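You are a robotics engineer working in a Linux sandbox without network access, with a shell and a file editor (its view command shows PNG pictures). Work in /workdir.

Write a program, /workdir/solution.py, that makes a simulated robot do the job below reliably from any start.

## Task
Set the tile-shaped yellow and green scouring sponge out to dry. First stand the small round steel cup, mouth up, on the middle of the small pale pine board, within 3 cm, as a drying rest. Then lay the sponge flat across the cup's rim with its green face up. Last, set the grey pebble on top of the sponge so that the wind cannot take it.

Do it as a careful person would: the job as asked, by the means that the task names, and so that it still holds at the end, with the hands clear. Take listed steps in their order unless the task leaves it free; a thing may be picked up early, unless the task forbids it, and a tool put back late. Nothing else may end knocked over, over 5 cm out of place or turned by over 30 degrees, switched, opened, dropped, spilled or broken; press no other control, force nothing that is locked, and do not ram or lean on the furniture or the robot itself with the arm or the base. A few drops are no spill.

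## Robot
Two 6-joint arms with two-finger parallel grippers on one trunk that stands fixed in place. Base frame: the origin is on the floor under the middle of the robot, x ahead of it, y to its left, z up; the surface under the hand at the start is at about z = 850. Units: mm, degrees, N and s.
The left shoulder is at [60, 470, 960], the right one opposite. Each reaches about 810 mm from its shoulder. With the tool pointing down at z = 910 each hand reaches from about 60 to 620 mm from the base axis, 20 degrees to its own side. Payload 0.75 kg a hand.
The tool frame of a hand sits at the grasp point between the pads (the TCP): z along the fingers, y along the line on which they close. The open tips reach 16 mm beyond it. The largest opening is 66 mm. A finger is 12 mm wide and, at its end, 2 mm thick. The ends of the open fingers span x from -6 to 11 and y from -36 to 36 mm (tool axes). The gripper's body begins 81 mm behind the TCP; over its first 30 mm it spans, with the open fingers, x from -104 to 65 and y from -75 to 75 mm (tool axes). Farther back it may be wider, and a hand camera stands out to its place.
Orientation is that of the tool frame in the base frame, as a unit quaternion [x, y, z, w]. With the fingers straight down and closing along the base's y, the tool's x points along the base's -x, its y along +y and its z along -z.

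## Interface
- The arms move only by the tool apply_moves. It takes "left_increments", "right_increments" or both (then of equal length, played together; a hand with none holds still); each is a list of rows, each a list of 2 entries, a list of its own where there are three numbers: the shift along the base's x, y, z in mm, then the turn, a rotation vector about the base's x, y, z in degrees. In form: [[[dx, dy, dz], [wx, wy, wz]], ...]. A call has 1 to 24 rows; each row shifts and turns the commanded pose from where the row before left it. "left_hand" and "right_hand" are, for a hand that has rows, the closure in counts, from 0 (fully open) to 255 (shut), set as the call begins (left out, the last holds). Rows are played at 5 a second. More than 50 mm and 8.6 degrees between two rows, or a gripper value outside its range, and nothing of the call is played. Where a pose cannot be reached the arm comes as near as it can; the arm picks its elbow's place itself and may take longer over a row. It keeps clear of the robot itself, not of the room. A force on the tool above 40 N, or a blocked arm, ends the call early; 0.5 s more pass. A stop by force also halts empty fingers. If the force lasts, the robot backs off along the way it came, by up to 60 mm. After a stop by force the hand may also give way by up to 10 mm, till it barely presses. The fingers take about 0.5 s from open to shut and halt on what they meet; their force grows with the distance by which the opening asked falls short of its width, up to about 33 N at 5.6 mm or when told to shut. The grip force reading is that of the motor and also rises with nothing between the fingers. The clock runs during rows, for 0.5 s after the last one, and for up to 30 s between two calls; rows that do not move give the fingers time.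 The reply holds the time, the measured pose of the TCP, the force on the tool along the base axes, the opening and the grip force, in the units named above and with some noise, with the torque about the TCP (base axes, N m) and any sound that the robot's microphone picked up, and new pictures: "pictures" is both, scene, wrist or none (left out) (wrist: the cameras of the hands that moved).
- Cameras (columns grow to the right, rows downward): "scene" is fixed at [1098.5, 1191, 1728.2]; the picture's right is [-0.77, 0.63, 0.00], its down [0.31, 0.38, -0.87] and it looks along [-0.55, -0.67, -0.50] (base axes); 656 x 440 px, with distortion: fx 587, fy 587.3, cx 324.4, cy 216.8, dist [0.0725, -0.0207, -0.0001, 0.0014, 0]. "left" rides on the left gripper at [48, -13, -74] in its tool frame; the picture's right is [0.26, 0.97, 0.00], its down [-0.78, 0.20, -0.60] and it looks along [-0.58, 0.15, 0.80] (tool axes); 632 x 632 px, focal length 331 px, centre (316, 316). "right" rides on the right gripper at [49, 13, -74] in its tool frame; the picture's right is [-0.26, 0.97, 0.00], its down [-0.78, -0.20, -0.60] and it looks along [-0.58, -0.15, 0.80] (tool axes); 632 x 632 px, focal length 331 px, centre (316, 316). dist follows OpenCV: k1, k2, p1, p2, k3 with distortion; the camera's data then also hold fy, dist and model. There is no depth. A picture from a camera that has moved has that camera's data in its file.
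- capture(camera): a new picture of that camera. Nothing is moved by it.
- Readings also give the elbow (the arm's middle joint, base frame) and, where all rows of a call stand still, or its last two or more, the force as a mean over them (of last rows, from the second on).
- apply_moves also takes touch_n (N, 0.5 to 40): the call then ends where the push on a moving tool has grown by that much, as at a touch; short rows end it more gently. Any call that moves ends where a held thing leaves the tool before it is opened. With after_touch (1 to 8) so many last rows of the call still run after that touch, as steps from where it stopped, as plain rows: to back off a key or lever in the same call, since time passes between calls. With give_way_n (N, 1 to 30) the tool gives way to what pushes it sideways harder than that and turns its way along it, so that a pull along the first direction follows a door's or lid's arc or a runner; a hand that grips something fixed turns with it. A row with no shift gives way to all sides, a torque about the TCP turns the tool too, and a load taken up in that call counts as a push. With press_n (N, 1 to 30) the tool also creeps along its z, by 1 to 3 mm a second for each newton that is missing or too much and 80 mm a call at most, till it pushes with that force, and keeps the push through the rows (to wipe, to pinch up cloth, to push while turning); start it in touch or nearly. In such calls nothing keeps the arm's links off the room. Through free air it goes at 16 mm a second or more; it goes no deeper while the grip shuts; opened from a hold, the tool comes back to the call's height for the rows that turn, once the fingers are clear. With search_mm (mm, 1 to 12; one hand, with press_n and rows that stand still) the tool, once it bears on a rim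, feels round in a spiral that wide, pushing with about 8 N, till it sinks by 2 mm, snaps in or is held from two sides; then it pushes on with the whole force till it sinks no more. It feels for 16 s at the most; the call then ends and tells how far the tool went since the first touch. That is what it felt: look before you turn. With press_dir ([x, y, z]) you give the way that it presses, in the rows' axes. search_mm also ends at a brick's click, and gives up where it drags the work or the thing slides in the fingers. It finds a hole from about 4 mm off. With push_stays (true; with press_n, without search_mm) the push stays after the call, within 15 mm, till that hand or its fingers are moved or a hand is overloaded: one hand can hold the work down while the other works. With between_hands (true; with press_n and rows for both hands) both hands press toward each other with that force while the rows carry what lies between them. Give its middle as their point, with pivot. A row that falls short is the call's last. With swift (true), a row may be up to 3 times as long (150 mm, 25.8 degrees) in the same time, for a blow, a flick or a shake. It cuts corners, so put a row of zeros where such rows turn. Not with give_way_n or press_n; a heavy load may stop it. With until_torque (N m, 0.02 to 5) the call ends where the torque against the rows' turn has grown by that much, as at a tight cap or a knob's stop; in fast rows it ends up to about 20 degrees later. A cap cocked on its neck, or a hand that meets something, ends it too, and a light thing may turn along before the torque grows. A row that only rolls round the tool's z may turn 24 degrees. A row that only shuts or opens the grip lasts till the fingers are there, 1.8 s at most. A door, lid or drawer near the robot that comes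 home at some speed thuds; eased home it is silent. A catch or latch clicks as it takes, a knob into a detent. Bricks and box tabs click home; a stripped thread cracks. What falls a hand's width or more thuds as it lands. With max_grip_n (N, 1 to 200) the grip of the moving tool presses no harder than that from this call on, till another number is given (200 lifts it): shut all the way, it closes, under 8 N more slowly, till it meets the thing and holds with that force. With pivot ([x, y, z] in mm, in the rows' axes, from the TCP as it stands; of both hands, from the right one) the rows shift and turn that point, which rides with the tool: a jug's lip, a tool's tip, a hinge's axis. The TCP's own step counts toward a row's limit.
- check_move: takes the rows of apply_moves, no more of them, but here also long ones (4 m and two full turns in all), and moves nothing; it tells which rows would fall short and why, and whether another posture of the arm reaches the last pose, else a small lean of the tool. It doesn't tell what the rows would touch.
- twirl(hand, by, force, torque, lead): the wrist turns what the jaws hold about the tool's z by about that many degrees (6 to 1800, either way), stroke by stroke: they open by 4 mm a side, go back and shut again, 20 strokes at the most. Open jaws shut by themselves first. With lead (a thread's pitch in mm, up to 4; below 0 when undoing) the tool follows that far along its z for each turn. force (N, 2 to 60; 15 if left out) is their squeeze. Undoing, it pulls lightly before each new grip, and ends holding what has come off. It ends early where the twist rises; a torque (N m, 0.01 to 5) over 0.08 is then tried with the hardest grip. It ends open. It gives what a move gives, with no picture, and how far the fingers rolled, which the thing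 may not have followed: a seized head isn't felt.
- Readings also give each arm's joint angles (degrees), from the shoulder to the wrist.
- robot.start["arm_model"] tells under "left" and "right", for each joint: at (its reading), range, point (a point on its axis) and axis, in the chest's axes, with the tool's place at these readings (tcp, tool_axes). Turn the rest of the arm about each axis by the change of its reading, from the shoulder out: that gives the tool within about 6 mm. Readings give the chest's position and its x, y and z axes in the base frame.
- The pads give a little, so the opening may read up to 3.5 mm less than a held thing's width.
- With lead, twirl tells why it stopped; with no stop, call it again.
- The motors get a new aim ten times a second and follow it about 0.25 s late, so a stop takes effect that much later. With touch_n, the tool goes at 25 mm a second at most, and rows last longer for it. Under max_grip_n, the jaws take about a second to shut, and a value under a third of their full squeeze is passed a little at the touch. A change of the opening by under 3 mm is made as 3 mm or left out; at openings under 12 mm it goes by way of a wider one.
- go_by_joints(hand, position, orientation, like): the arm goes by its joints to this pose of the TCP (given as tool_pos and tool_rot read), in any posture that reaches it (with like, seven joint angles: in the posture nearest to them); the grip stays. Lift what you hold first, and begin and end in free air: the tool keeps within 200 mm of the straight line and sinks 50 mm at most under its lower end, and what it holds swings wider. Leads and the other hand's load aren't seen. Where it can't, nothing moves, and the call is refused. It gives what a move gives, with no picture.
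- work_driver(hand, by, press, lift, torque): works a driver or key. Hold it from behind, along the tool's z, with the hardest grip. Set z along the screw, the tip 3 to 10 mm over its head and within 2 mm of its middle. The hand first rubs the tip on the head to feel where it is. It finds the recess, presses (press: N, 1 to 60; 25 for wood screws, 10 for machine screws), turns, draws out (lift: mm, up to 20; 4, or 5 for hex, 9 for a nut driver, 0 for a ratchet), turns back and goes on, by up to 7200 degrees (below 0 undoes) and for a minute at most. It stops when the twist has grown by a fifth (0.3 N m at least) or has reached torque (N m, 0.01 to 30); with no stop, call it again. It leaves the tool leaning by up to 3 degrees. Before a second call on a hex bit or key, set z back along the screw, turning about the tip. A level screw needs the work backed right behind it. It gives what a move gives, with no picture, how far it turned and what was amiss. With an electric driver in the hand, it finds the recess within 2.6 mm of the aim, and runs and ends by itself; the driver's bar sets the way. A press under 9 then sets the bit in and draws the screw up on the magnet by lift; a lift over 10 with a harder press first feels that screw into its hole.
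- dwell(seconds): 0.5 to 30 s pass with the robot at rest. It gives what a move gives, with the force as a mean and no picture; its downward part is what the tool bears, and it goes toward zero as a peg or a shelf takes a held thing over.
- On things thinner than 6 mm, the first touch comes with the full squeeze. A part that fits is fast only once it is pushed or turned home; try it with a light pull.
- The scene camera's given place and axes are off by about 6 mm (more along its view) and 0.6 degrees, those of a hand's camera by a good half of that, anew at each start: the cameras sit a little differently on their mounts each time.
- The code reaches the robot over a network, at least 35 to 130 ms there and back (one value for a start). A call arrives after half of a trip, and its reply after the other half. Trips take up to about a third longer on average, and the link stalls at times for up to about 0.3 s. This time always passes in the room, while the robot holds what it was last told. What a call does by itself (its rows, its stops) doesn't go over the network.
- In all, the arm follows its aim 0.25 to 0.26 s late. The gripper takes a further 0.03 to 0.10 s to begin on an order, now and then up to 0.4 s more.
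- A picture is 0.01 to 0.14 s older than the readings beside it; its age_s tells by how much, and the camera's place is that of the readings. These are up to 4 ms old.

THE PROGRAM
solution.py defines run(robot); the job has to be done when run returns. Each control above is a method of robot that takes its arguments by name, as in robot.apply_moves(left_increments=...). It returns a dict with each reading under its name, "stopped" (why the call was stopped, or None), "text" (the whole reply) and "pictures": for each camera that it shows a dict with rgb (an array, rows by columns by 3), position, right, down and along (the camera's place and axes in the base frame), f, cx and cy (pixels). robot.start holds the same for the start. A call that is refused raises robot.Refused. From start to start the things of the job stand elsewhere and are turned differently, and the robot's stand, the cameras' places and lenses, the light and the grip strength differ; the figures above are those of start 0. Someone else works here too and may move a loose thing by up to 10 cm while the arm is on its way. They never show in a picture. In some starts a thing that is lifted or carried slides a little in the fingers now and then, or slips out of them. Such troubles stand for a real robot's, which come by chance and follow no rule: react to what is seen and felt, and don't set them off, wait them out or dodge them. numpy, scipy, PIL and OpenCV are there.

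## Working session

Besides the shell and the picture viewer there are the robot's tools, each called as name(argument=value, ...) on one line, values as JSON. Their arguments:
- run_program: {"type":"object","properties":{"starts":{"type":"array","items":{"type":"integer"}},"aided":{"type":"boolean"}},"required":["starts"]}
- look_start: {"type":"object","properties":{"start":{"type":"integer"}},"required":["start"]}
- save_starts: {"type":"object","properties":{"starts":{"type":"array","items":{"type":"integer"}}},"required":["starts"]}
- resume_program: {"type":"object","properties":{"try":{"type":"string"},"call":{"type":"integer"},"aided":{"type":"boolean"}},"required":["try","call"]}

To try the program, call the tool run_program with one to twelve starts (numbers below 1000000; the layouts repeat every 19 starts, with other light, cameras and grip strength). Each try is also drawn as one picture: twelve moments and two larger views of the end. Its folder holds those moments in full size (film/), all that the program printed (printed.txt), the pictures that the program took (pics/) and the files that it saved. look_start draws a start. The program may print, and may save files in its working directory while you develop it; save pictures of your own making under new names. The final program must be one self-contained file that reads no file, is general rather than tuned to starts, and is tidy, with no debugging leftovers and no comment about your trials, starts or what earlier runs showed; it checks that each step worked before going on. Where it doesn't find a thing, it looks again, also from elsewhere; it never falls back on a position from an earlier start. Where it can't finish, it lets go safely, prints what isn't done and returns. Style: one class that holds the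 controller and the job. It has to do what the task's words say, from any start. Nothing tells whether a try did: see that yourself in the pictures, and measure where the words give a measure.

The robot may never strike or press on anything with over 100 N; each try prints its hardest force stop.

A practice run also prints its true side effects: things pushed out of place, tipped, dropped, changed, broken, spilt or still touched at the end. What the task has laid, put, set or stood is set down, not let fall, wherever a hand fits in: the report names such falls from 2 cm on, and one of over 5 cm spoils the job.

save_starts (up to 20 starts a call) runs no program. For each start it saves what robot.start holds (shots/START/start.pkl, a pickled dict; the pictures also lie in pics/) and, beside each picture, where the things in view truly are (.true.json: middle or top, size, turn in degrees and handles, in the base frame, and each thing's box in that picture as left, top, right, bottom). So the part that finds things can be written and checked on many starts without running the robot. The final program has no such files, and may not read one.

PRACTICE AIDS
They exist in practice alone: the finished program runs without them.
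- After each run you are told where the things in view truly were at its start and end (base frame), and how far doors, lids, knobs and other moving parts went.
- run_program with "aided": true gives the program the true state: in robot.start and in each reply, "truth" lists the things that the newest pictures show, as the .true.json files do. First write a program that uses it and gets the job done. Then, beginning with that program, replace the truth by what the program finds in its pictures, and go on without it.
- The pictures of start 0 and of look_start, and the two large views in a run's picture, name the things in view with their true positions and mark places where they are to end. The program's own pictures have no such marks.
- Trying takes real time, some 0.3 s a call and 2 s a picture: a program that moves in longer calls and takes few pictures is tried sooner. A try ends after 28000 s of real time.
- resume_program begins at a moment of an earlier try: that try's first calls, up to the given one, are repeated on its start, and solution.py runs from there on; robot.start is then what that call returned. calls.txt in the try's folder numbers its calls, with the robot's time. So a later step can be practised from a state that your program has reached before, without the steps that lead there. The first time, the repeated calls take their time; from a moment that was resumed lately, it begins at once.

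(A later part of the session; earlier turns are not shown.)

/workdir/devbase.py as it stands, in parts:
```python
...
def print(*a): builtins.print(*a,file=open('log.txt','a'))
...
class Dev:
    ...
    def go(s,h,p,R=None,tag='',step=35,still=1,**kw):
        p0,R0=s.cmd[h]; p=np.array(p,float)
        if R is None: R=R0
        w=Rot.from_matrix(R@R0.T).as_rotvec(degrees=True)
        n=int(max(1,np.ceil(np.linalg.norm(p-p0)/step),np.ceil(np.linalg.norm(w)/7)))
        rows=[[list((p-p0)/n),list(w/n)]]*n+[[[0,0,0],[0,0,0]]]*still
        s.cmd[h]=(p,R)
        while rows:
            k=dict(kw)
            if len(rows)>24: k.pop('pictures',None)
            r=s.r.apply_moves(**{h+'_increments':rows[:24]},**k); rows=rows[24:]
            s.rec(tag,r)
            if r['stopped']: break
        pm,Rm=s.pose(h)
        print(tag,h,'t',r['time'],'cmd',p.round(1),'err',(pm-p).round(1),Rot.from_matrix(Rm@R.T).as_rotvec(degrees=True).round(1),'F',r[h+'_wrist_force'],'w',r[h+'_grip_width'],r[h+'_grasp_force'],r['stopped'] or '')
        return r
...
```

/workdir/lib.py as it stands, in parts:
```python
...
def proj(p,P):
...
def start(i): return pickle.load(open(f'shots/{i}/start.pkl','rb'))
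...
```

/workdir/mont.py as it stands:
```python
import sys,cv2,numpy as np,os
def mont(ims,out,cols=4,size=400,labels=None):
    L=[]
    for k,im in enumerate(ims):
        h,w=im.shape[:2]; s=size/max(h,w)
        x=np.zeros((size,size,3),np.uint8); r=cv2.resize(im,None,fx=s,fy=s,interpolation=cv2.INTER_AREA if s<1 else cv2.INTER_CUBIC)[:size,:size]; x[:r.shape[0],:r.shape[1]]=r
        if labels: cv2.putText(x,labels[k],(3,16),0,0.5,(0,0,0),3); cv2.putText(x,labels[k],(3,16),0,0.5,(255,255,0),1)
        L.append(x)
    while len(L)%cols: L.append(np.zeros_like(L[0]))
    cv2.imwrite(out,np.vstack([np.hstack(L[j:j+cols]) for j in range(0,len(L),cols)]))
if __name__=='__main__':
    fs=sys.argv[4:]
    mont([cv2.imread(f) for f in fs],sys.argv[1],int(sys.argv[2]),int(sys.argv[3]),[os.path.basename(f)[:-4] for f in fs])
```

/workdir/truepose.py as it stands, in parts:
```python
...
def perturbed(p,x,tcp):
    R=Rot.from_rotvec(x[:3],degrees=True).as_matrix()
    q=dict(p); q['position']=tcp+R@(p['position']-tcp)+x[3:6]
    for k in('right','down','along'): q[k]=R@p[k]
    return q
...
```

View /workdir/pics/a.png

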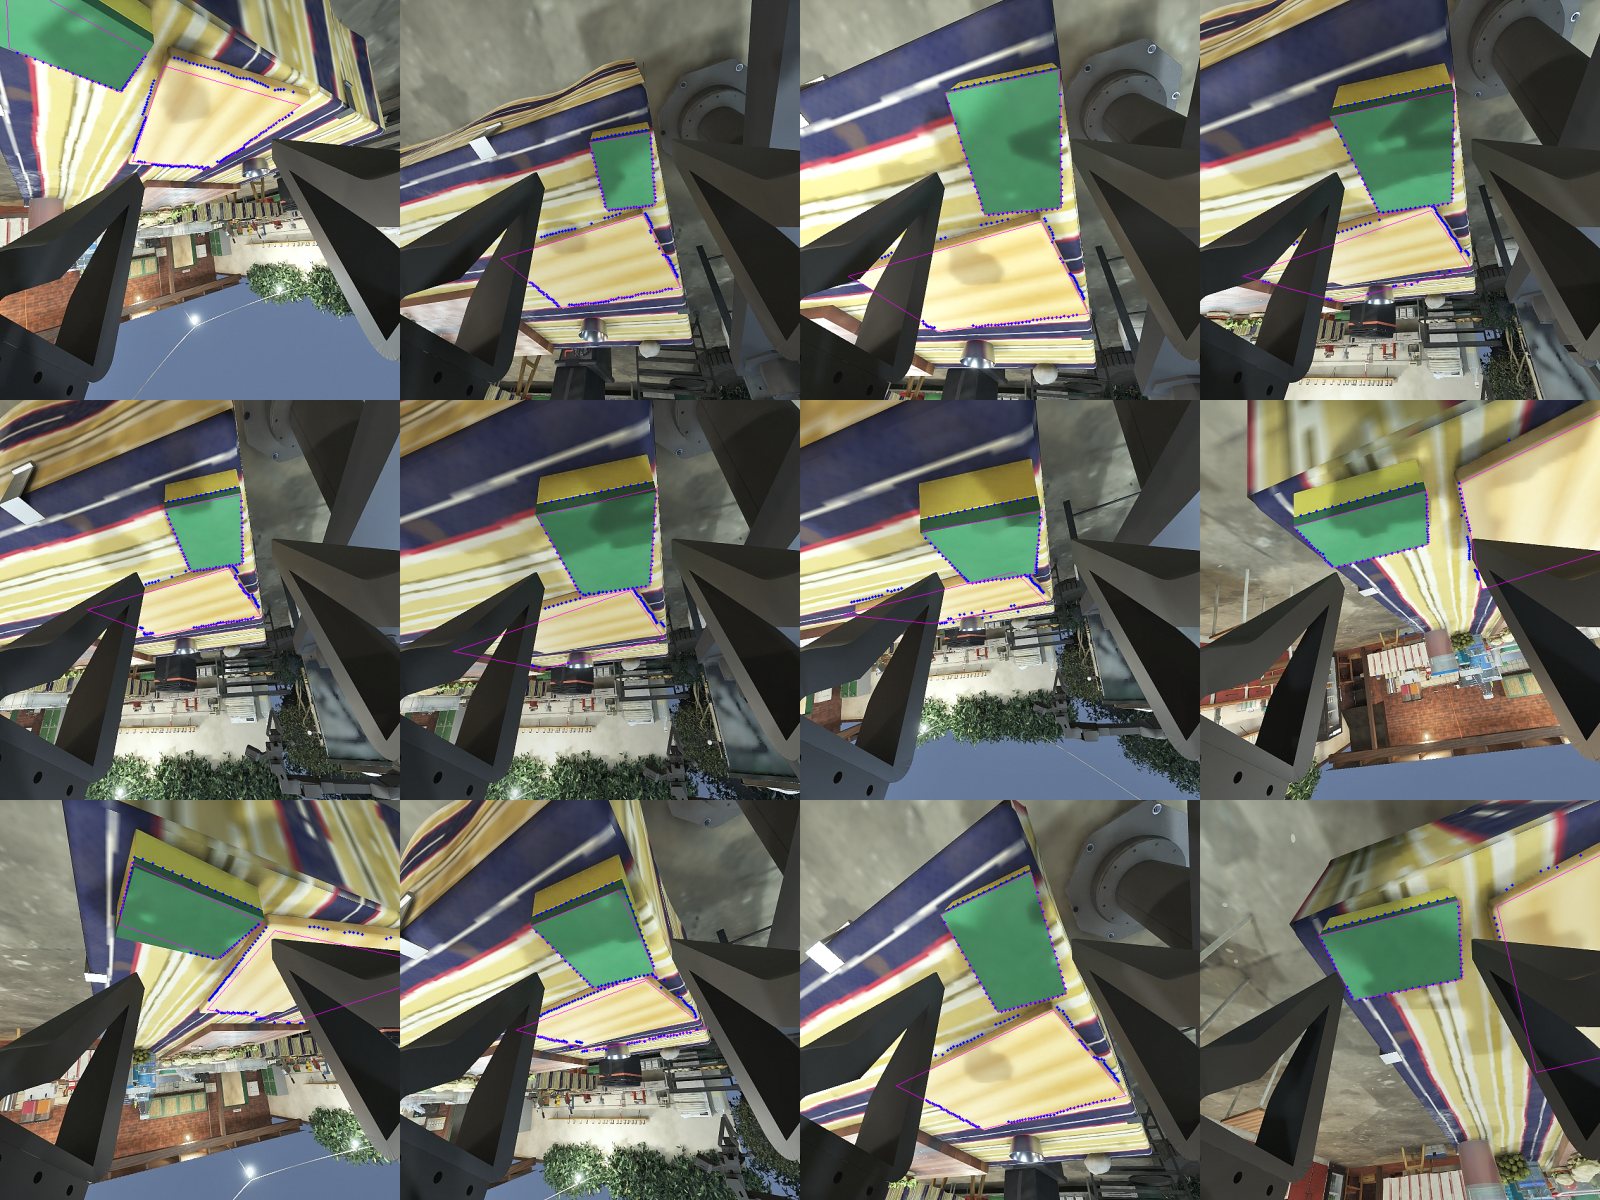

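```bash
cd /workdir; cat > a5.py <<'E'
from truepose import *
import glob,sys
def contour(p,near):
    f=np.log(cv2.GaussianBlur(p['rgb'].astype(np.float32),(0,0),.8)+6); R,G,B=f.transpose(2,0,1)
    m=((G-R>.25)&(G-B>.03)).astype(np.uint8); m=cv2.morphologyEx(m,cv2.MORPH_OPEN,np.ones((5,5)))
    n,lab,st,cen=cv2.connectedComponentsWithStats(m)
    k=1+np.argmax(st[1:,4]/(1+(np.linalg.norm(cen[1:]-near,axis=1)/60)**4))
    c=max(cv2.findContours((lab==k).astype(np.uint8),cv2.RETR_EXTERNAL,cv2.CHAIN_APPROX_NONE)[0],key=len)[:,0].astype(float)
    cs=gaussian_filter1d(c,3,axis=0,mode='wrap'); t=np.roll(cs,-1,0)-np.roll(cs,1,0); n=np.c_[t[:,1],-t[:,0]]; n/=np.linalg.norm(n,axis=1)[:,None]
    c,n=cs[::4],n[::4]; s=np.arange(-5,5.1,.25); S=c[:,None]+n[:,None]*s[:,None]
    v=np.stack([map_coordinates(p['rgb'][...,i].astype(float),[S[...,1],S[...,0]],order=1,mode='nearest') for i in range(3)],-1)
    d=np.linalg.norm(gaussian_filter1d(v,3,axis=1,order=1,mode='nearest'),axis=2)*(np.abs(s)<3)
    w=np.maximum(d-.5*d.max(1)[:,None],0); c=c+n*((w*s).sum(1)/(w.sum(1)+1e-9))[:,None]
    return c[(c.min(1)>3)&(c.max(1)<628)]
def hull_dist(uv,c):
    h=uv[cv2.convexHull(uv.astype(np.float32),returnPoints=False)[:,0]]; e=np.roll(h,-1,0)-h; n=np.c_[e[:,1],-e[:,0]]/np.linalg.norm(e,axis=1)[:,None]
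    return ((c[:,None]-h)*n).sum(2).max(1)
def sp_pose(p,tcp,T,th=7.5,free=False):
    k=np.array(T['scouring sponge']['corners']); cen=k.mean(0); e=k[1]-k[0]+k[2]-k[3]
    if np.linalg.norm(e)<140: e=k[2]-k[1]+k[3]-k[0]
    e[2]=0; e/=np.linalg.norm(e); g=np.cross([0,0,1],e); cen[2]=879.5
    def box(th,L=44,W=29): return np.array([cen+a*L*e+b*W*g-[0,0,z] for a in(-1,1) for b in(-1,1) for z in(0,th)])
    c=contour(p,proj(p,cen)[0]); x=np.zeros(6)
    for fs in(10,2,.5):
        r=least_squares(lambda x:np.r_[hull_dist(proj(perturbed(p,x,tcp),box(th)),c),x[:3]/10,x[3:]/20],x,loss='cauchy',f_scale=fs); x=r.x
    return x,np.sqrt(np.mean(np.minimum(r.fun[:-6]**2,4))),np.sqrt(np.diag(np.linalg.inv(r.jac.T@r.jac)))
if __name__=='__main__':
  E={th:[] for th in(6,7,7.5,8,9)}
  for d in sorted(glob.glob('runs/004_*')):
    L=pickle.load(open(d+'/log.pkl','rb')); T={o['name']:o for o in L[0][1]['truth']}; print(d)
    for j,(t,r) in enumerate(L[1:]):
        h='right'
        if h in r['pictures'] and t[:2]=='sc':
            for th in E: E[th].append(sp_pose(r['pictures'][h],np.array(r[h+'_tool_pos']),T,th)[1])
            x,e,sd=sp_pose(r['pictures'][h],np.array(r[h+'_tool_pos']),T,8); R=Rot.from_quat(r[h+'_tool_rot']).as_matrix()
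            print(t[-7:],'rot',x[:3],'tool',R.T@x[:3],'pos',x[3:],'tool',R.T@x[3:],round(e,1),np.array(r[h+'_joint angles'])[[0,4,5,6]].round().astype(int))
  print({k:np.median(v) for k,v in E.items()})
E
python3 a5.py
```

```text
runs/004_start12
e|0|130 rot [-1.9 -3.   3.3] tool [ 0.5 -3.5 -3.3] pos [-1.3 -2.1 -5.9] tool [ 0.4 -2.4  5.9] 0.3 [24  0 94 47]
ge|0|55 rot [-2.1 -2.3  3.3] tool [ 1.1 -3.  -3.3] pos [-0.7 -0.6 -2.3] tool [ 0.4 -0.8  2.3] 0.4 [20  0 88 43]
e|20|55 rot [-2.6 -1.7  3.8] tool [ 0.4 -2.7 -4.1] pos [0.9 1.2 0.2] tool [-0.4  1.5 -0.2] 0.4 [ 26 -16  62  55]
|30|110 rot [-2.7 -2.1  3.6] tool [-0.3 -3.  -4. ] pos [ 1.   1.3 -1.1] tool [0.2 1.6 1.2] 0.4 [ 33 -28  61  66]
e|30|55 rot [-2.7 -1.7  3.8] tool [-0.3 -2.6 -4.3] pos [0.7 2.4 0.5] tool [ 0.   2.5 -0.5] 0.4 [ 29 -29  53  66]
e|45|55 rot [-3.  -1.   3.7] tool [-0.9 -2.2 -4.2] pos [1.  5.6 2.1] tool [-0.6  5.5 -2.5] 0.4 [ 34 -54  48  91]
e|30|70 rot [-2.7 -1.8  3.7] tool [-0.2 -2.7 -4.2] pos [0.7 2.3 0.1] tool [ 0.1  2.4 -0.2] 0.4 [ 30 -28  54  64]
e|30|70 rot [-3.2 -2.   3.4] tool [ 1.6 -0.7 -4.8] pos [0.3 3.  0. ] tool [-1.1  2.7  0.6] 0.5 [18  2 37 -2]
e|30|70 rot [-2.5 -2.2  3.1] tool [ 1.2  1.1 -4.2] pos [ 0.   1.5 -3.8] tool [0.7 0.6 3.9] 0.2 [  7  29  56 -65]
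ge|0|70 rot [-2.1 -1.5  3.1] tool [ 2.4  1.1 -3.1] pos [ 1.8  1.1 -1.7] tool [-1.9 -1.   1.7] 0.5 [ 17   1  91 -42]
ge|0|70 rot [-2.2 -2.3  3.3] tool [ 1.3 -3.  -3.3] pos [-0.3 -0.5 -2.6] tool [ 0.1 -0.5  2.6] 0.4 [20  0 88 41]
runs/004_start16
e|0|130 rot [1.7 1.7 3.3] tool [-1.5 -1.9 -3.3] pos [ -0.9   4.6 -11.4] tool [-4.6 -0.1 11.5] 0.3 [ 18   1  89 -81]
ge|0|55 rot [1.1 1.9 3.2] tool [-1.8 -1.3 -3.2] pos [-0.9  4.7 -7.8] tool [-4.7 -0.1  7.8] 0.3 [ 24   1  77 -75]
e|20|55 rot [1.1 0.6 3.5] tool [-1.6 -1.  -3.2] pos [-1.8  8.7 -4.4] tool [-6.8  0.1  7.2] 0.4 [ 15  21  72 -91]
|30|110 rot [ 1.6 -0.1  3.4] tool [-1.4 -1.5 -3.2] pos [-2.   9.9 -4.6] tool [-6.4  0.1  9.1] 0.4 [  6  30  83 -99]
e|30|55 rot [ 1.3 -0.3  3.4] tool [-1.3 -1.2 -3.2] pos [-2.   9.7 -2.6] tool [-7.2  0.3  7.2] 0.4 [  11   32   73 -100]
e|45|55 rot [ 1.7 -1.3  3.1] tool [-1.1 -1.4 -3.3] pos [-1.6 10.6  0.7] tool [-8.  -0.2  7.1] 0.3 [   5   46   76 -111]
e|30|70 rot [-2.6  1.1  1.7] tool [ 1.5  0.6 -2.9] pos [11.8 -6.5 -4.2] tool [-9.1 -3.7 10.2] 0.2 [ 40 -32  50  71]
e|30|70 rot [-1.6  0.4  2.6] tool [-0.1  1.2 -2.9] pos [ 9.6  2.9 -5.7] tool [-6.  -2.   9.7] 0.5 [26  2 32 -2]
e|30|70 rot [ 0.1 -0.1  3.5] tool [-1.7 -0.1 -3. ] pos [ 4.4  9.8 -3.5] tool [-7.5 -0.3  8.4] 0.4 [ 13  32  51 -72]
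ge|0|70 rot [0.4 2.3 3.2] tool [-2.3  0.6 -3.2] pos [ 4.2  4.8 -7.3] tool [-6.1 -2.2  7.2] 0.3 [ 25   1  77 -43]
ge|0|70 rot [-0.9  1.8  3. ] tool [ 1.3  1.5 -3. ] pos [ 7.8 -3.2 -7.1] tool [-8.4 -1.3  7. ] 0.7 [28  0 76 41]
runs/004_start2
e|0|130 rot [-0.  -5.6  2.8] tool [ 5.5 -0.6 -2.9] pos [ 3.7 -1.2 -5.1] tool [ 0.8 -3.9  5. ] 0.3 [ 19   1  78 -65]
ge|0|55 rot [ 0.6 -5.3  3.8] tool [ 5.1 -1.1 -3.9] pos [ 3.3  4.5 -0.7] tool [-4.9 -2.8  0.7] 0.5 [ 28   1  63 -56]
e|20|55 rot [-2.1 -5.2  2.8] tool [ 4.1  1.6 -4.4] pos [ 0.4 -0.5 -3.4] tool [ 1.6 -0.6  3. ] 0.3 [ 15  24  55 -82]
|30|110 rot [-3.4 -4.   1.5] tool [ 3.   3.  -3.5] pos [ -1.7  -4.2 -10. ] tool [8.8 1.2 6.4] 0.4 [ -1  33  69 -97]
e|30|55 rot [-3.3 -4.5  2.1] tool [ 3.   2.8 -4.3] pos [-2.6 -2.8 -6.8] tool [6.1 2.2 4.4] 0.3 [  7  37  56 -98]
e|45|55 rot [-4.5 -2.9  2. ] tool [ 0.9  4.2 -3.8] pos [ -8.2  -3.7 -12.8] tool [12.3  7.7  5.8] 0.2 [  -3   54   61 -120]
e|30|70 rot [ 1.1 -3.8  5.8] tool [-4.4 -3.4 -4.2] pos [-6.4 17.5  5.8] tool [ 5.  16.4 -9.4] 0.2 [ 53 -36  50  83]
e|30|70 rot [-0.9 -5.4  3.7] tool [ 1.2 -4.2 -5. ] pos [-1.2  7.9  7.8] tool [-6.5  7.4 -5.3] 0.3 [30  2 32 -2]
e|30|70 rot [-3.3 -4.5  2.1] tool [ 3.6  1.7 -4.5] pos [-1.  -3.6 -4.9] tool [ 5.7 -0.3  2.3] 0.3 [  8  36  52 -84]
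ge|0|70 rot [ 0.4 -4.6  3.8] tool [ 4.2 -1.8 -3.8] pos [ 4.8  3.3 -0.7] tool [-4.6 -3.5  0.7] 0.4 [ 28   1  66 -44]
ge|0|70 rot [-0.7 -4.9  3.7] tool [-0.1 -4.9 -3.8] pos [1.5 5.1 0.5] tool [-0.7  5.2 -0.4] 0.2 [33  0 65 42]
runs/004_start4
e|0|130 rot [-1.2 -2.4 -3.6] tool [-1.5 -2.2  3.6] pos [ -0.9  -2.3 -13.3] tool [-1.3 -1.9 13.3] 0.3 [24 -1 91 86]
ge|0|55 rot [-0.8 -2.2 -3.6] tool [-1.5 -1.7  3.6] pos [-0.1 -3.2 -9.1] tool [-2.7 -1.6  9.1] 0.4 [18 -1 78 80]
e|20|55 rot [ 0.4 -2.9 -2.9] tool [-1.6 -1.   3.6] pos [ 1.1 -3.9 -6.6] tool [-1.5 -0.8  7.5] 0.3 [ 26 -21  75  94]
|30|110 rot [ 0.7 -3.4 -2.5] tool [-1.6 -0.9  3.8] pos [ 1.5 -5.1 -7.3] tool [-0.8 -1.   9. ] 0.3 [ 35 -30  86 100]
e|30|55 rot [ 0.9 -3.1 -2.4] tool [-1.6 -0.7  3.7] pos [ 1.3 -4.3 -5.5] tool [-1.  -0.9  7. ] 0.3 [ 31 -31  76 101]
e|45|55 rot [ 1.6 -3.5 -1.5] tool [-1.6 -0.3  3.8] pos [ 1.3 -4.4 -4.2] tool [-0.2 -1.   6.2] 0.3 [ 36 -45  80 111]
e|30|70 rot [ 1.8 -2.  -2.6] tool [-0.8 -1.1  3.5] pos [ 6.   0.2 -4.3] tool [-2.6  2.6  6.5] 0.2 [ 28 -31  50  69]
e|30|70 rot [ 1.8 -1.  -2.9] tool [ 0.2 -1.5  3.2] pos [ 8.2  2.1 -2.4] tool [-6.2 -0.3  6.1] 0.3 [15  2 33 -2]
e|30|70 rot [ 0.4  0.4 -3.5] tool [ 1.3 -0.2  3.3] pos [ 6.3  4.9 -5.2] tool [-4.1 -2.6  8.2] 0.2 [  3  31  52 -70]
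ge|0|70 rot [-0.5 -0.6 -3.6] tool [ 0.7 -0.   3.6] pos [ 5.4  4.7 -8.4] tool [-6.9 -2.   8.3] 0.6 [ 14   1  80 -42]
ge|0|70 rot [-1.1 -1.5 -3.7] tool [ 0.4 -1.8  3.7] pos [ 3.9 -1.  -8.9] tool [-4.   0.7  8.8] 0.5 [17  0 78 41]
runs/004_start7
e|0|130 rot [ 3.3 -2.3  2.6] tool [-3.6 -1.7 -2.6] pos [-4.4  4.6 -8.1] tool [5.2 3.7 8.1] 0.3 [38  0 77 48]
ge|0|55 rot [ 3.  -2.3  2.1] tool [-3.3 -1.8 -2.1] pos [-2.1  4.  -4.9] tool [2.8 3.5 4.9] 0.2 [32  0 63 41]
e|20|55 rot [ 2.1 -1.   2.5] tool [-3.  -0.6 -1.6] pos [-2.7  4.1 -4.2] tool [4.5 3.7 2.8] 0.2 [ 41 -21  48  64]
|30|110 rot [ 1.5 -0.2  3. ] tool [-2.8  0.1 -1.8] pos [-5.   4.2 -8.1] tool [9.  3.2 4.1] 0.3 [ 55 -32  58  79]
e|30|55 rot [ 1.4 -0.2  2.5] tool [-2.5  0.  -1.5] pos [-4.1  3.9 -5.4] tool [6.8 3.2 2.3] 0.2 [ 48 -37  44  81]
e|45|55 rot [0.3 1.3 2.4] tool [-1.7  1.4 -1.6] pos [-5.5  1.6 -7.9] tool [9.6 0.6 1.6] 0.2 [ 57 -62  47 111]
e|30|70 rot [ 1.5 -0.2  2.7] tool [-2.6  0.1 -1.6] pos [-4.4  3.9 -6.2] tool [7.5 3.  2.8] 0.2 [ 50 -36  48  81]
e|30|70 rot [ 1.1 -2.6  1.5] tool [-0.4 -2.7 -1.5] pos [1.7 3.5 0.1] tool [-2.9  2.1  1.5] 0.2 [29  3 30 -3]
e|30|70 rot [ 0.6 -3.1  0.6] tool [ 2.  -1.6 -1.9] pos [ 4.7  1.1 -0.4] tool [-2.1 -4.1  1.6] 0.3 [ 10  36  49 -82]
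ge|0|70 rot [ 2.4 -1.1  2. ] tool [ 0.2 -2.6 -2. ] pos [-0.3  5.6 -3.9] tool [-5.1  2.2  4. ] 0.3 [ 27   1  67 -43]
ge|0|70 rot [ 2.9 -2.4  2.2] tool [-3.3 -1.8 -2.2] pos [-2.4  4.2 -5.3] tool [3.1 3.7 5.3] 0.3 [32  0 66 42]
runs/004_start9
e|0|130 rot [0.8 0.3 1.4] tool [-0.8  0.  -1.4] pos [ 0.5 -2.1 -9.3] tool [ 0.4 -2.3  9.3] 0.3 [21  1 89 -3]
ge|0|55 rot [0.5 0.7 1.3] tool [-0.7  0.5 -1.3] pos [ 1.1 -1.7 -5.9] tool [-0.4 -2.1  5.8] 0.3 [21  1 86 -3]
e|20|55 rot [-0.3  0.8  1.1] tool [-0.4  0.8 -1. ] pos [ 3.2 -0.7 -6.2] tool [-0.6 -2.   6.7] 0.2 [20  2 52 -5]
|30|110 rot [-0.4  0.4  1.1] tool [-0.4  0.6 -1. ] pos [ 4.3  0.1 -9. ] tool [ 1.1 -1.8  9.8] 0.2 [20  4 41 -7]
e|30|55 rot [-0.5  0.7  1. ] tool [-0.3  0.8 -0.9] pos [ 4.4 -0.2 -6.6] tool [-0.1 -2.1  7.7] 0.2 [20  5 35 -7]
e|45|55 rot [-0.8  0.7  1. ] tool [-0.3  1.  -1. ] pos [ 5.5  1.3 -5.7] tool [-0.1 -1.2  8. ] 0.3 [ 20  21  11 -24]
e|30|70 rot [-1.   1.4  0.3] tool [ 1.  1. -1.] pos [ 4.7 -6.2 -5.5] tool [-2.8 -4.5  7.9] 0.4 [ 32 -29  53  65]
e|30|70 rot [-0.5  0.7  1. ] tool [-0.3  0.8 -1. ] pos [ 4.7 -0.7 -7.1] tool [-0.3 -2.5  8.2] 0.2 [21  2 36 -2]
e|30|70 rot [-0.2  0.2  1.3] tool [-0.7  0.3 -1.1] pos [ 1.7  4.  -4. ] tool [-1.7  0.3  5.6] 0.2 [ 10  30  56 -66]
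ge|0|70 rot [0.  0.3 1.1] tool [-0.3  0.2 -1.1] pos [-0.5  0.5 -6.1] tool [-0.2  0.5  6.2] 0.4 [ 19   1  89 -42]
ge|0|70 rot [0.8 1.6 1.3] tool [-0.2  1.8 -1.4] pos [ 1.7 -3.8 -5.1] tool [-2.9 -3.   5.1] 0.6 [22  0 87 41]
{6: np.float64(0.40043763470329174), 7: np.float64(0.31868968582922746), 7.5: np.float64(0.29391054677054496), 8: np.float64(0.2907710429563153), 9: np.float64(0.39159134153827124)}
```

```bash
cd /workdir; cat > a6.py <<'E'
from lib import *
import glob
D=[]
for h,d in(('left','runs/004_start4'),('right','runs/004_start4')):
    L=pickle.load(open(d+'/log.pkl','rb'))
    I=np.array([r['pictures'][h]['rgb'] for t,r in L if h in r['pictures']]); 
    m=np.sort(I,0)[-3]; m=(255*(m/255.)**.6).astype(np.uint8)[...,::-1].copy()
    p=L[0][1]['pictures'][h]; R=Rot.from_quat(L[0][1][h+'_tool_rot']).as_matrix(); t=np.array(L[0][1][h+'_tool_pos'])
    print(h,(R.T@(p['position']-t)).round(1),(np.array([p['right'],p['down'],p['along']])@R).round(4))
    m=cv2.resize(m,None,fx=2,fy=2,interpolation=cv2.INTER_CUBIC)
    for y in(-33,33):
        for x in(-6,6):
            for z in(16,0,-20): u=proj(p,t+R@[x,y,z])[0]*2+.5; cv2.circle(m,tuple(u.round().astype(int)),2,(0,0,255) if x>0 else (255,255,0),-1)
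    D.append(m[380:1264])
cv2.imwrite('pics/a.png',np.vstack(D))
E
python3 a6.py
```

```text
left [ 47.9 -12.3 -73.4] [[ 2.572e-01  9.664e-01  3.000e-04]
 [-7.748e-01  2.064e-01 -5.976e-01]
 [-5.776e-01  1.534e-01  8.018e-01]]
right [ 48.2  12.9 -73.2] [[-2.557e-01  9.668e-01  1.000e-04]
 [-7.762e-01 -2.052e-01 -5.961e-01]
 [-5.763e-01 -1.525e-01  8.029e-01]]
```

View /workdir/pics/a.png

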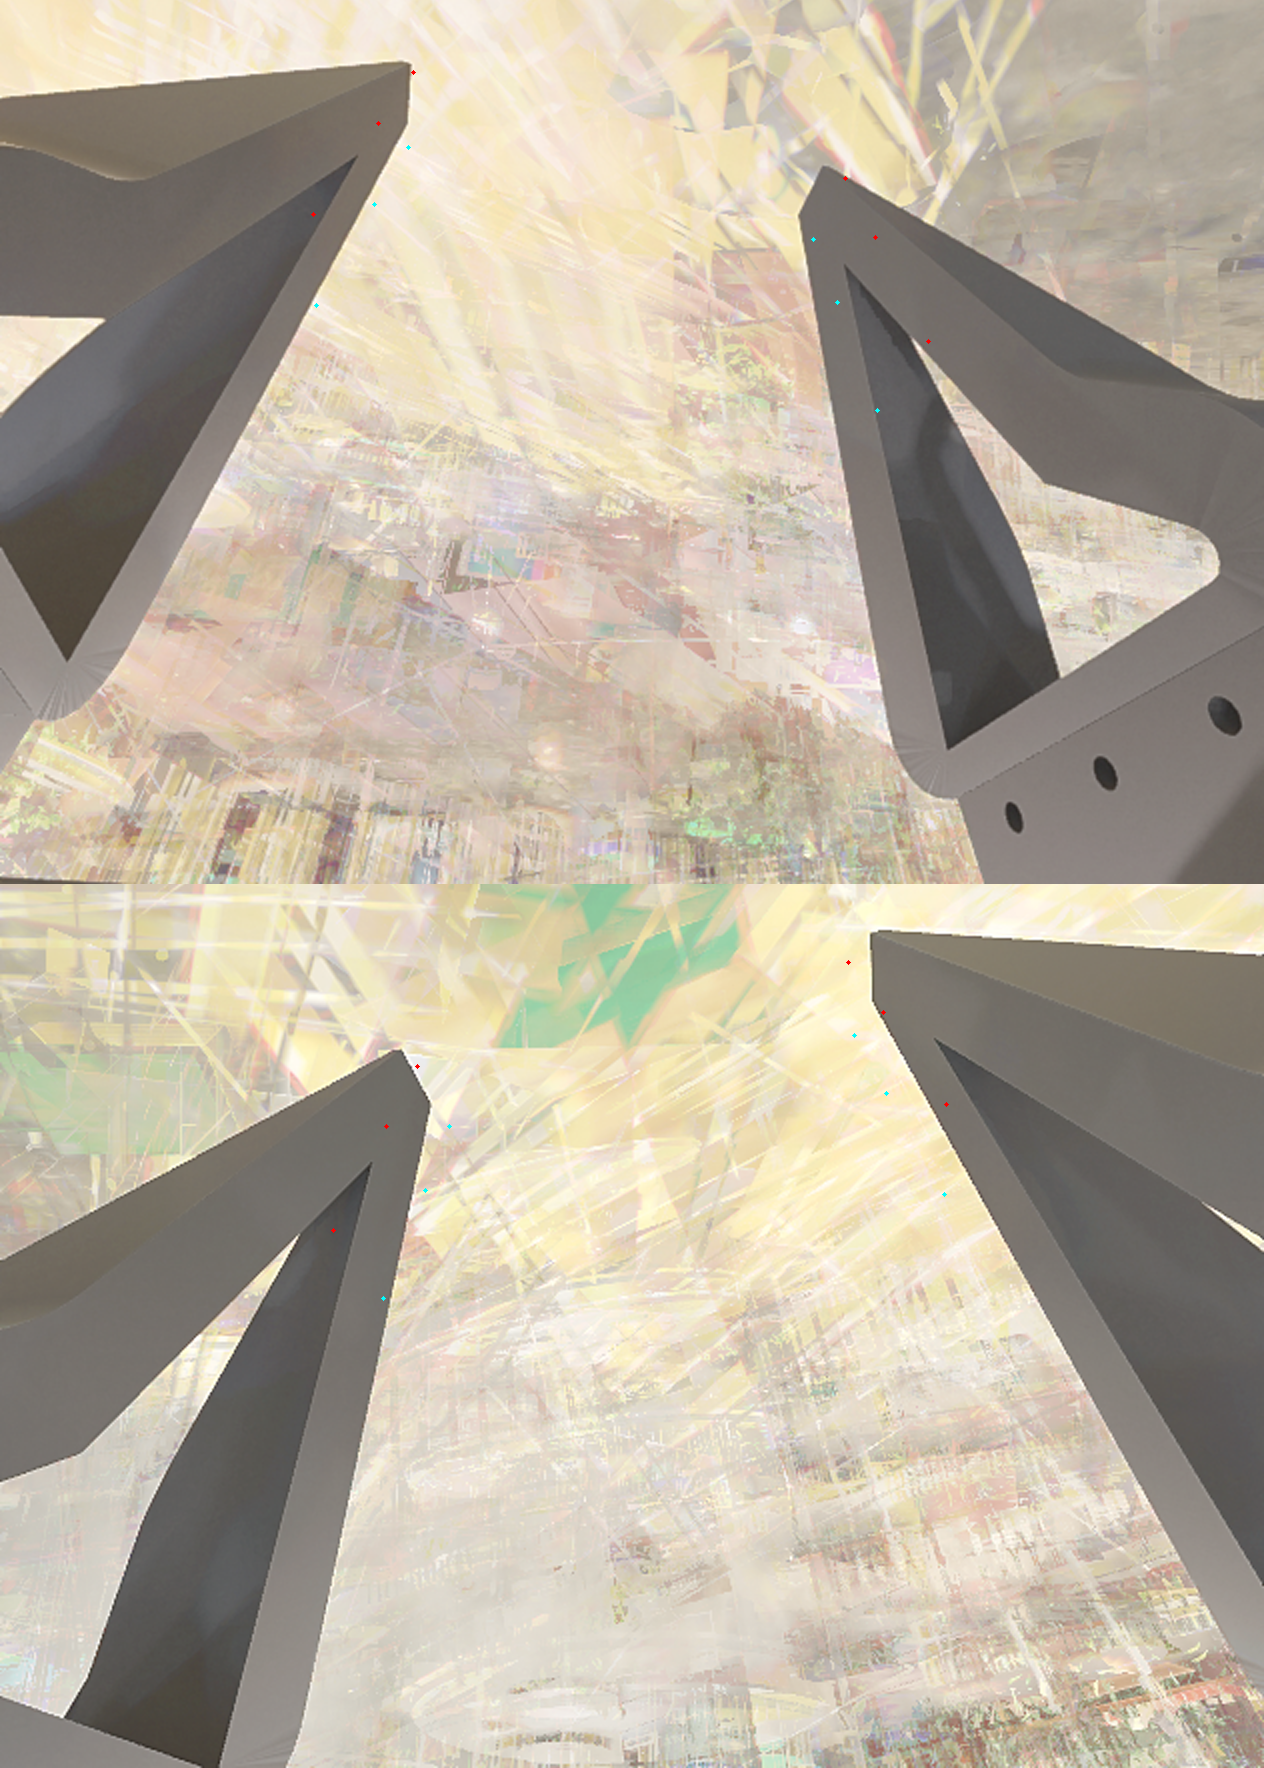

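```bash
cd /workdir; cat > a7.py <<'E'
from truepose import *
import glob
cams=[]
def add(rgb,r,h,tag):
    p=r['pictures'][h]; R=Rot.from_quat(r[h+'_tool_rot']).as_matrix(); t=np.array(r[h+'_tool_pos'])
    cams.append(dict(tag=tag,h=h,img=np.log(cv2.GaussianBlur(rgb.astype(np.float32).mean(2),(0,0),.8)+10),pos=R.T@(p['position']-t),A=np.array([p['right'],p['down'],p['along']])@R,f=p['f'],c=np.array([p['cx'],p['cy']]),w=r[h+'_grip_width']))
for d in sorted(glob.glob('runs/004_*')):
    L=pickle.load(open(d+'/log.pkl','rb'))
    for h in('left','right'):
        add(np.max([r['pictures'][h]['rgb'] for t,r in L if h in r['pictures']],0),L[0][1],h,d[-7:])
for i in range(20):
    s=start(i)
    for h in('left','right'): add(s['pictures'][h]['rgb'],s,h,i)
for h in('left','right'):
    P=np.array([c['pos'] for c in cams if c['h']==h]); print(h,P.mean(0),P.std(0).round(2),{c['f'] for c in cams})
def edges(m):
    xa,xb,xc,xd,yd=m; w=33; E=[]
    for s in(-1,1):
        a,b,c,d,e=[np.array(v,float)*[1,s,1] for v in([xa,w,16],[xb,w,16],[xc,w,-50],[xa,w+1.5,16],[xd,w+yd,-20])]
        E+=[(a,b,6,s),(b,c,16,s),(e,d,12,s)]
    P=np.vstack([a+(b-a)*np.linspace(.12,.9,n)[:,None] for a,b,n,s in E]); T=np.vstack([np.tile((b-a)*s/np.linalg.norm(b-a),(n,1)) for a,b,n,s in E])
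    return P,T
def pr(c,P,x):
    q=(P-c['pos']-x[...,None,:3])@c['A'].T
    if x.shape[-1]>3: q=q+np.cross(np.radians(x[3:]),q)
    return q[...,:2]/q[...,2:]*c['f']+c['c']
m=np.array([6,-4,-35,15,15.]); P,T=edges(m)
# line picks on a composite give the first model
c=cams[[k['tag'][-2:]=='t4' and k['h']=='left' for k in cams].index(True)]
pts={0:[(410,66),(407,122)],1:[(407,122),(125,655)],2:[(0,98),(404,61)],3:[(824,166),(799,214)],4:[(799,214),(898,750)],5:[(1200,385),(832,167)]}
idx=np.cumsum([0,6,16,12,6,16,12])
def r0(v):
    uv=pr(c,edges(v[:5])[0],v[5:]); o=[]
    for k,(a,b) in pts.items():
        a,b=(np.array(a)+[0,380])/2-.25,(np.array(b)+[0,380])/2-.25; n=np.array([b[1]-a[1],a[0]-b[0]]); o.append((uv[idx[k]:idx[k+1]]-a)@n/np.linalg.norm(n))
    return np.r_[np.concatenate(o),v[5:]/2]
r=least_squares(r0,np.r_[m,0,0,0]); m=r.x[:5]; print(r.x,np.abs(r.fun).max())
G=np.stack(np.meshgrid(*[np.arange(-9,9.1,.75)]*3),-1).reshape(-1,3)
for it in range(2):
    P,T=edges(m)
    for c in cams:
        uv=pr(c,P,np.zeros(3)); t=pr(c,P+T,np.zeros(3))-uv; n=np.c_[-t[:,1],t[:,0]]/np.linalg.norm(t,axis=1)[:,None]
        s=lambda u:map_coordinates(c['img'],[u[...,1],u[...,0]],order=1,mode='nearest')
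        if it==0:
            U=pr(c,P,G); sc=np.clip(s(U+3*n)-s(U-3*n),-.3,.4).mean(1); c['x']=np.r_[G[sc.argmax()],0,0,0]; c['sc']=sc.max()
        uv=pr(c,P,c['x']); o=np.arange(-6,6.1,.25); S=uv[:,None]+n[:,None]*o[:,None]; d=gaussian_filter1d(np.exp(s(S)),3,axis=1,order=1,mode='nearest')
        c['uv']=S[np.arange(len(S)),d.argmax(1)]; c['n']=n; c['ok']=d.max(1)>.8
    def res(v):
        P=edges(v[:5])[0]; X=v[5:].reshape(-1,6)
        return np.concatenate([np.r_[((pr(c,P,x)-c['uv'])*c['n']).sum(1)[c['ok']],x[:3]/4,x[3:]/.5] for c,x in zip(cams,X)])
    r=least_squares(res,np.r_[m,np.ravel([c['x'] for c in cams])],loss='soft_l1',f_scale=.7,max_nfev=15); m=r.x[:5]
    for c,x in zip(cams,r.x[5:].reshape(-1,6)): c['x']=x
    print(m.round(2).tolist(),np.median(np.abs(r.fun)))
for c in cams[:20]: print(c['tag'],c['h'],c['x'],round(c['sc'],2),c['ok'].sum())
X=np.array([c['x'] for c in cams]); print(X[12::2].mean(0),X[13::2].mean(0),X.std(0),np.abs(X).max(0),min(c['sc'] for c in cams))
for c in cams[12:]:
    if c['tag'] in(12,16): print(c['tag'],c['h'],c['x'])
E
python3 a7.py
```

```text
left [ 48.3 -12.8 -73.7] [0.5 0.6 0.2] {331.0}
right [ 48.5  12.9 -73.3] [0.3 0.2 0.3] {331.0}Traceback (most recent call last):
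  File "/workdir/a7.py", line 29, in <module>
    c=cams[[k['tag'][-2:]=='t4' and k['h']=='left' for k in cams].index(True)]
            ~~~~~~~~^^^^^
TypeError: 'int' object is not subscriptable
```

```bash
cd /workdir; sed -i "s/k\['tag'\]\[-2:\]/str(k['tag'])[-2:]/" a7.py; python3 a7.py; python3 - <<'E'
import pickle,numpy as np
from scipy.spatial.transform import Rotation as Rot
np.set_printoptions(suppress=True,precision=2)
L=pickle.load(open('/workdir/runs/004_start4/log.pkl','rb'))
for t,r in L[:22]:
    h='left'
    if h in r['pictures']:
        p=r['pictures'][h]; R=Rot.from_quat(r[h+'_tool_rot']).as_matrix(); print(R.T@(p['position']-r[h+'_tool_pos']),(np.array(p['along'])@R*100),p['age_s'])
E
```

```text
left [ 48.3 -12.8 -73.7] [0.5 0.6 0.2] {331.0}
right [ 48.5  12.9 -73.3] [0.3 0.2 0.3] {331.0}
[  4.8  -5.2 -15.1  13.   13.8  -0.    2.2  -5.2] 2.9716134160437795
[7.34, -2.69, -13.19, 17.01, 10.1] 0.13810703007305936
[7.31, -2.72, -13.38, 17.1, 9.23] 0.13065594588349147
start12 left [-0.6  4.9 -3.7  0.3  1.5  0.7] 0.39 68
start12 right [-0.1 -4.4 -1.6 -0.1 -1.4 -0.3] 0.4 68
start16 left [ 0.6  3.5 -0.3  0.1  2.1  0.3] 0.36 68
start16 right [-5.1 -3.1  4.3  0.9 -2.  -0.6] 0.36 68
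_start2 left [ 1.2  3.8  2.6 -0.2  2.   0.5] 0.36 68
_start2 right [ 0.7 -4.7 -3.4 -0.1 -1.4 -0.2] 0.38 68
_start4 left [ 2.4  4.4 -6.1 -0.6  1.1  0.4] 0.39 68
_start4 right [-3.  -4.5  5.   0.4 -1.6 -0.5] 0.36 68
_start7 left [ 2.5  4.5 -2.9 -0.5  1.5  0.4] 0.4 68
_start7 right [ 0.6 -4.3  1.6 -0.2 -1.7 -0.9] 0.34 68
_start9 left [ 0.   2.8 -4.  -0.3  1.8  0.9] 0.36 68
_start9 right [-1.  -4.   1.8 -0.2 -1.9 -0.4] 0.36 68
0 left [-2.3  2.5  2.4  0.6  2.5  0.8] 0.27 62
0 right [ 0.5 -3.  -2.2  0.  -1.8 -0.8] 0.35 68
1 left [-4.4  4.3 -1.3  0.5  1.9  0.9] 0.31 63
1 right [ 2.8 -4.2  2.4 -0.7 -1.6 -0.8] 0.36 68
2 left [ 1.2  3.9  2.3 -0.2  2.   0.5] 0.32 64
2 right [ 0.8 -4.8 -3.5 -0.1 -1.5 -0.2] 0.38 68
3 left [-1.   2.9  0.8  0.1  1.9  0.4] 0.27 62
3 right [  2.7  -2.3 -10.2  -1.   -2.1  -0.6] 0.36 68
[-0.2  3.8 -1.4 -0.1  1.8  0.6] [-0.  -3.5 -0.7 -0.3 -1.8 -0.5] [2.  3.9 3.4 0.4 1.8 0.6] [ 5.1  7.6 10.2  1.   2.8  0.9] 0.26624835
12 left [-0.9  5.2 -5.2 -0.2  1.5  0.6]
12 right [-0.  -4.3 -1.6 -0.1 -1.4 -0.3]
16 left [ 0.6  3.6 -0.7 -0.   2.1  0.3]
16 right [-5.1 -3.1  4.3  0.8 -2.  -0.6]
[ 47.93 -12.28 -73.42] [-57.76  15.34  80.18] 0.022
[ 48.42 -12.07 -73.71] [-57.65  15.31  80.25] 0.025
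[ 48.37 -12.48 -73.62] [-57.66  15.49  80.23] 0.022
[ 48.21 -12.04 -73.88] [-57.65  15.26  80.27] 0.028
[ 48.22 -12.02 -73.71] [-57.71  15.31  80.23] 0.056
[ 48.63 -12.03 -73.45] [-57.67  15.36  80.24] 0.053
[ 47.8  -12.62 -73.84] [-57.71  15.33  80.22] 0.026
[ 47.59 -12.94 -73.76] [-57.75  15.44  80.17] 0.024
[ 48.03 -12.53 -73.15] [-57.77  15.32  80.19] 0.026
[ 47.97 -12.47 -73.38] [-57.63  15.29  80.27] 0.044
[ 48.31 -12.87 -73.35] [-57.66  15.31  80.26] 0.052
[ 48.64 -12.07 -73.27] [-57.6   15.32  80.3 ] 0.026
[ 48.54 -12.31 -73.69] [-57.53  15.43  80.33] 0.034
[ 48.79 -12.08 -73.72] [-57.72  15.47  80.18] 0.051
```

```bash
cd /workdir; python3 - <<'E'
s=open('a7.py').read()
a=s.index("def edges(m)"); b=s.index("    P=np.vstack([a+(b-a)")
s=s[:a]+'''def edges(m):
    xa,xb,w,xc,yc,xd,yd,tk=m; E=[]
    for s in(-1,1):
        a,b,c,d,e=[np.array(v,float)*[1,s,1] for v in([xa,w,16],[xb,w,16],[xc,w+yc,-50],[xa,w+tk,16],[xd,w+yd,-20])]
        E+=[(a,b,6,s),(b,c,16,s),(e,d,12,s)]
'''+s[b:]
s=s.replace("[6,-4,-35,15,15.]","[6,-4,33,-20,0,15,15.,1]").replace(":5]",":8]").replace("5:]","8:]")
s=s.replace("v[8:]/2]","v[8:]/2,(v[:8]-m)/3]").replace("x[:3]/4,x[3:]/.5]","x[:3]/4,x[3:]/.3]").replace("loss='soft_l1',f_scale=.7","loss='huber',f_scale=1.5").replace("range(2):","range(3):").replace("cams[:20]","cams[:12]")
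open('a7.py','w').write(s)
E
python3 a7.py
```

```text
left [ 48.3 -12.8 -73.7] [0.5 0.6 0.2] {331.0}
right [ 48.5  12.9 -73.3] [0.3 0.2 0.3] {331.0}
[  6.8  -2.4  31.3 -21.3   4.4  13.8  18.2   1.9   0.1   2.2  -0.6] 1.4530220925604687
[6.81, -2.37, 31.56, -25.68, 6.26, 14.28, 17.61, 2.78] 0.12194782004740556
[8.02, -1.55, 32.75, -25.33, 6.56, 15.49, 17.72, 2.91] 0.1158153507369447
[7.88, -1.69, 32.86, -25.51, 6.53, 15.32, 17.76, 2.96] 0.10911898517630335
start12 left [-0.6  1.9 -3.5  0.2 -0.   0.2] 0.4 68
start12 right [ 0.3 -1.1 -0.9  0.1  0.2  0.2] 0.4 68
start16 left [ 0.9 -0.5  0.7  0.4  0.  -0.3] 0.4 68
start16 right [-6.1  0.2  4.6  0.3 -0.   0.1] 0.4 68
_start2 left [ 1.3  0.   3.6  0.   0.  -0. ] 0.4 68
_start2 right [ 1.2 -1.7 -2.7  0.2  0.1  0.2] 0.39 68
_start4 left [ 3.2  1.3 -5.4 -0.1 -0.2 -0. ] 0.4 68
_start4 right [-3.4 -1.7  5.5  0.1 -0.   0.1] 0.4 68
_start7 left [ 3.3  1.2 -1.9 -0.  -0.1 -0. ] 0.4 68
_start7 right [ 0.8 -1.1  2.4 -0.  -0.1 -0.3] 0.39 68
_start9 left [ 0.1 -0.9 -3.3 -0.1 -0.1  0.3] 0.4 68
_start9 right [-1.1 -0.5  2.6 -0.1 -0.1  0.2] 0.4 68
[-0.2  0.2 -0.6 -0.   0.   0. ] [ 0.2  0.2  0.2 -0.   0.   0. ] [2.4 1.9 3.4 0.2 0.1 0.2] [6.1 5.8 9.  0.5 0.3 0.4] 0.27871948
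12 left [-0.9  2.3 -5.8 -0.4  0.1  0.1]
12 right [ 0.3 -1.  -1.   0.1  0.3  0.2]
16 left [ 0.9 -0.4  0.3  0.3  0.1 -0.3]
16 right [-6.1  0.2  4.6  0.3 -0.   0.1]
```

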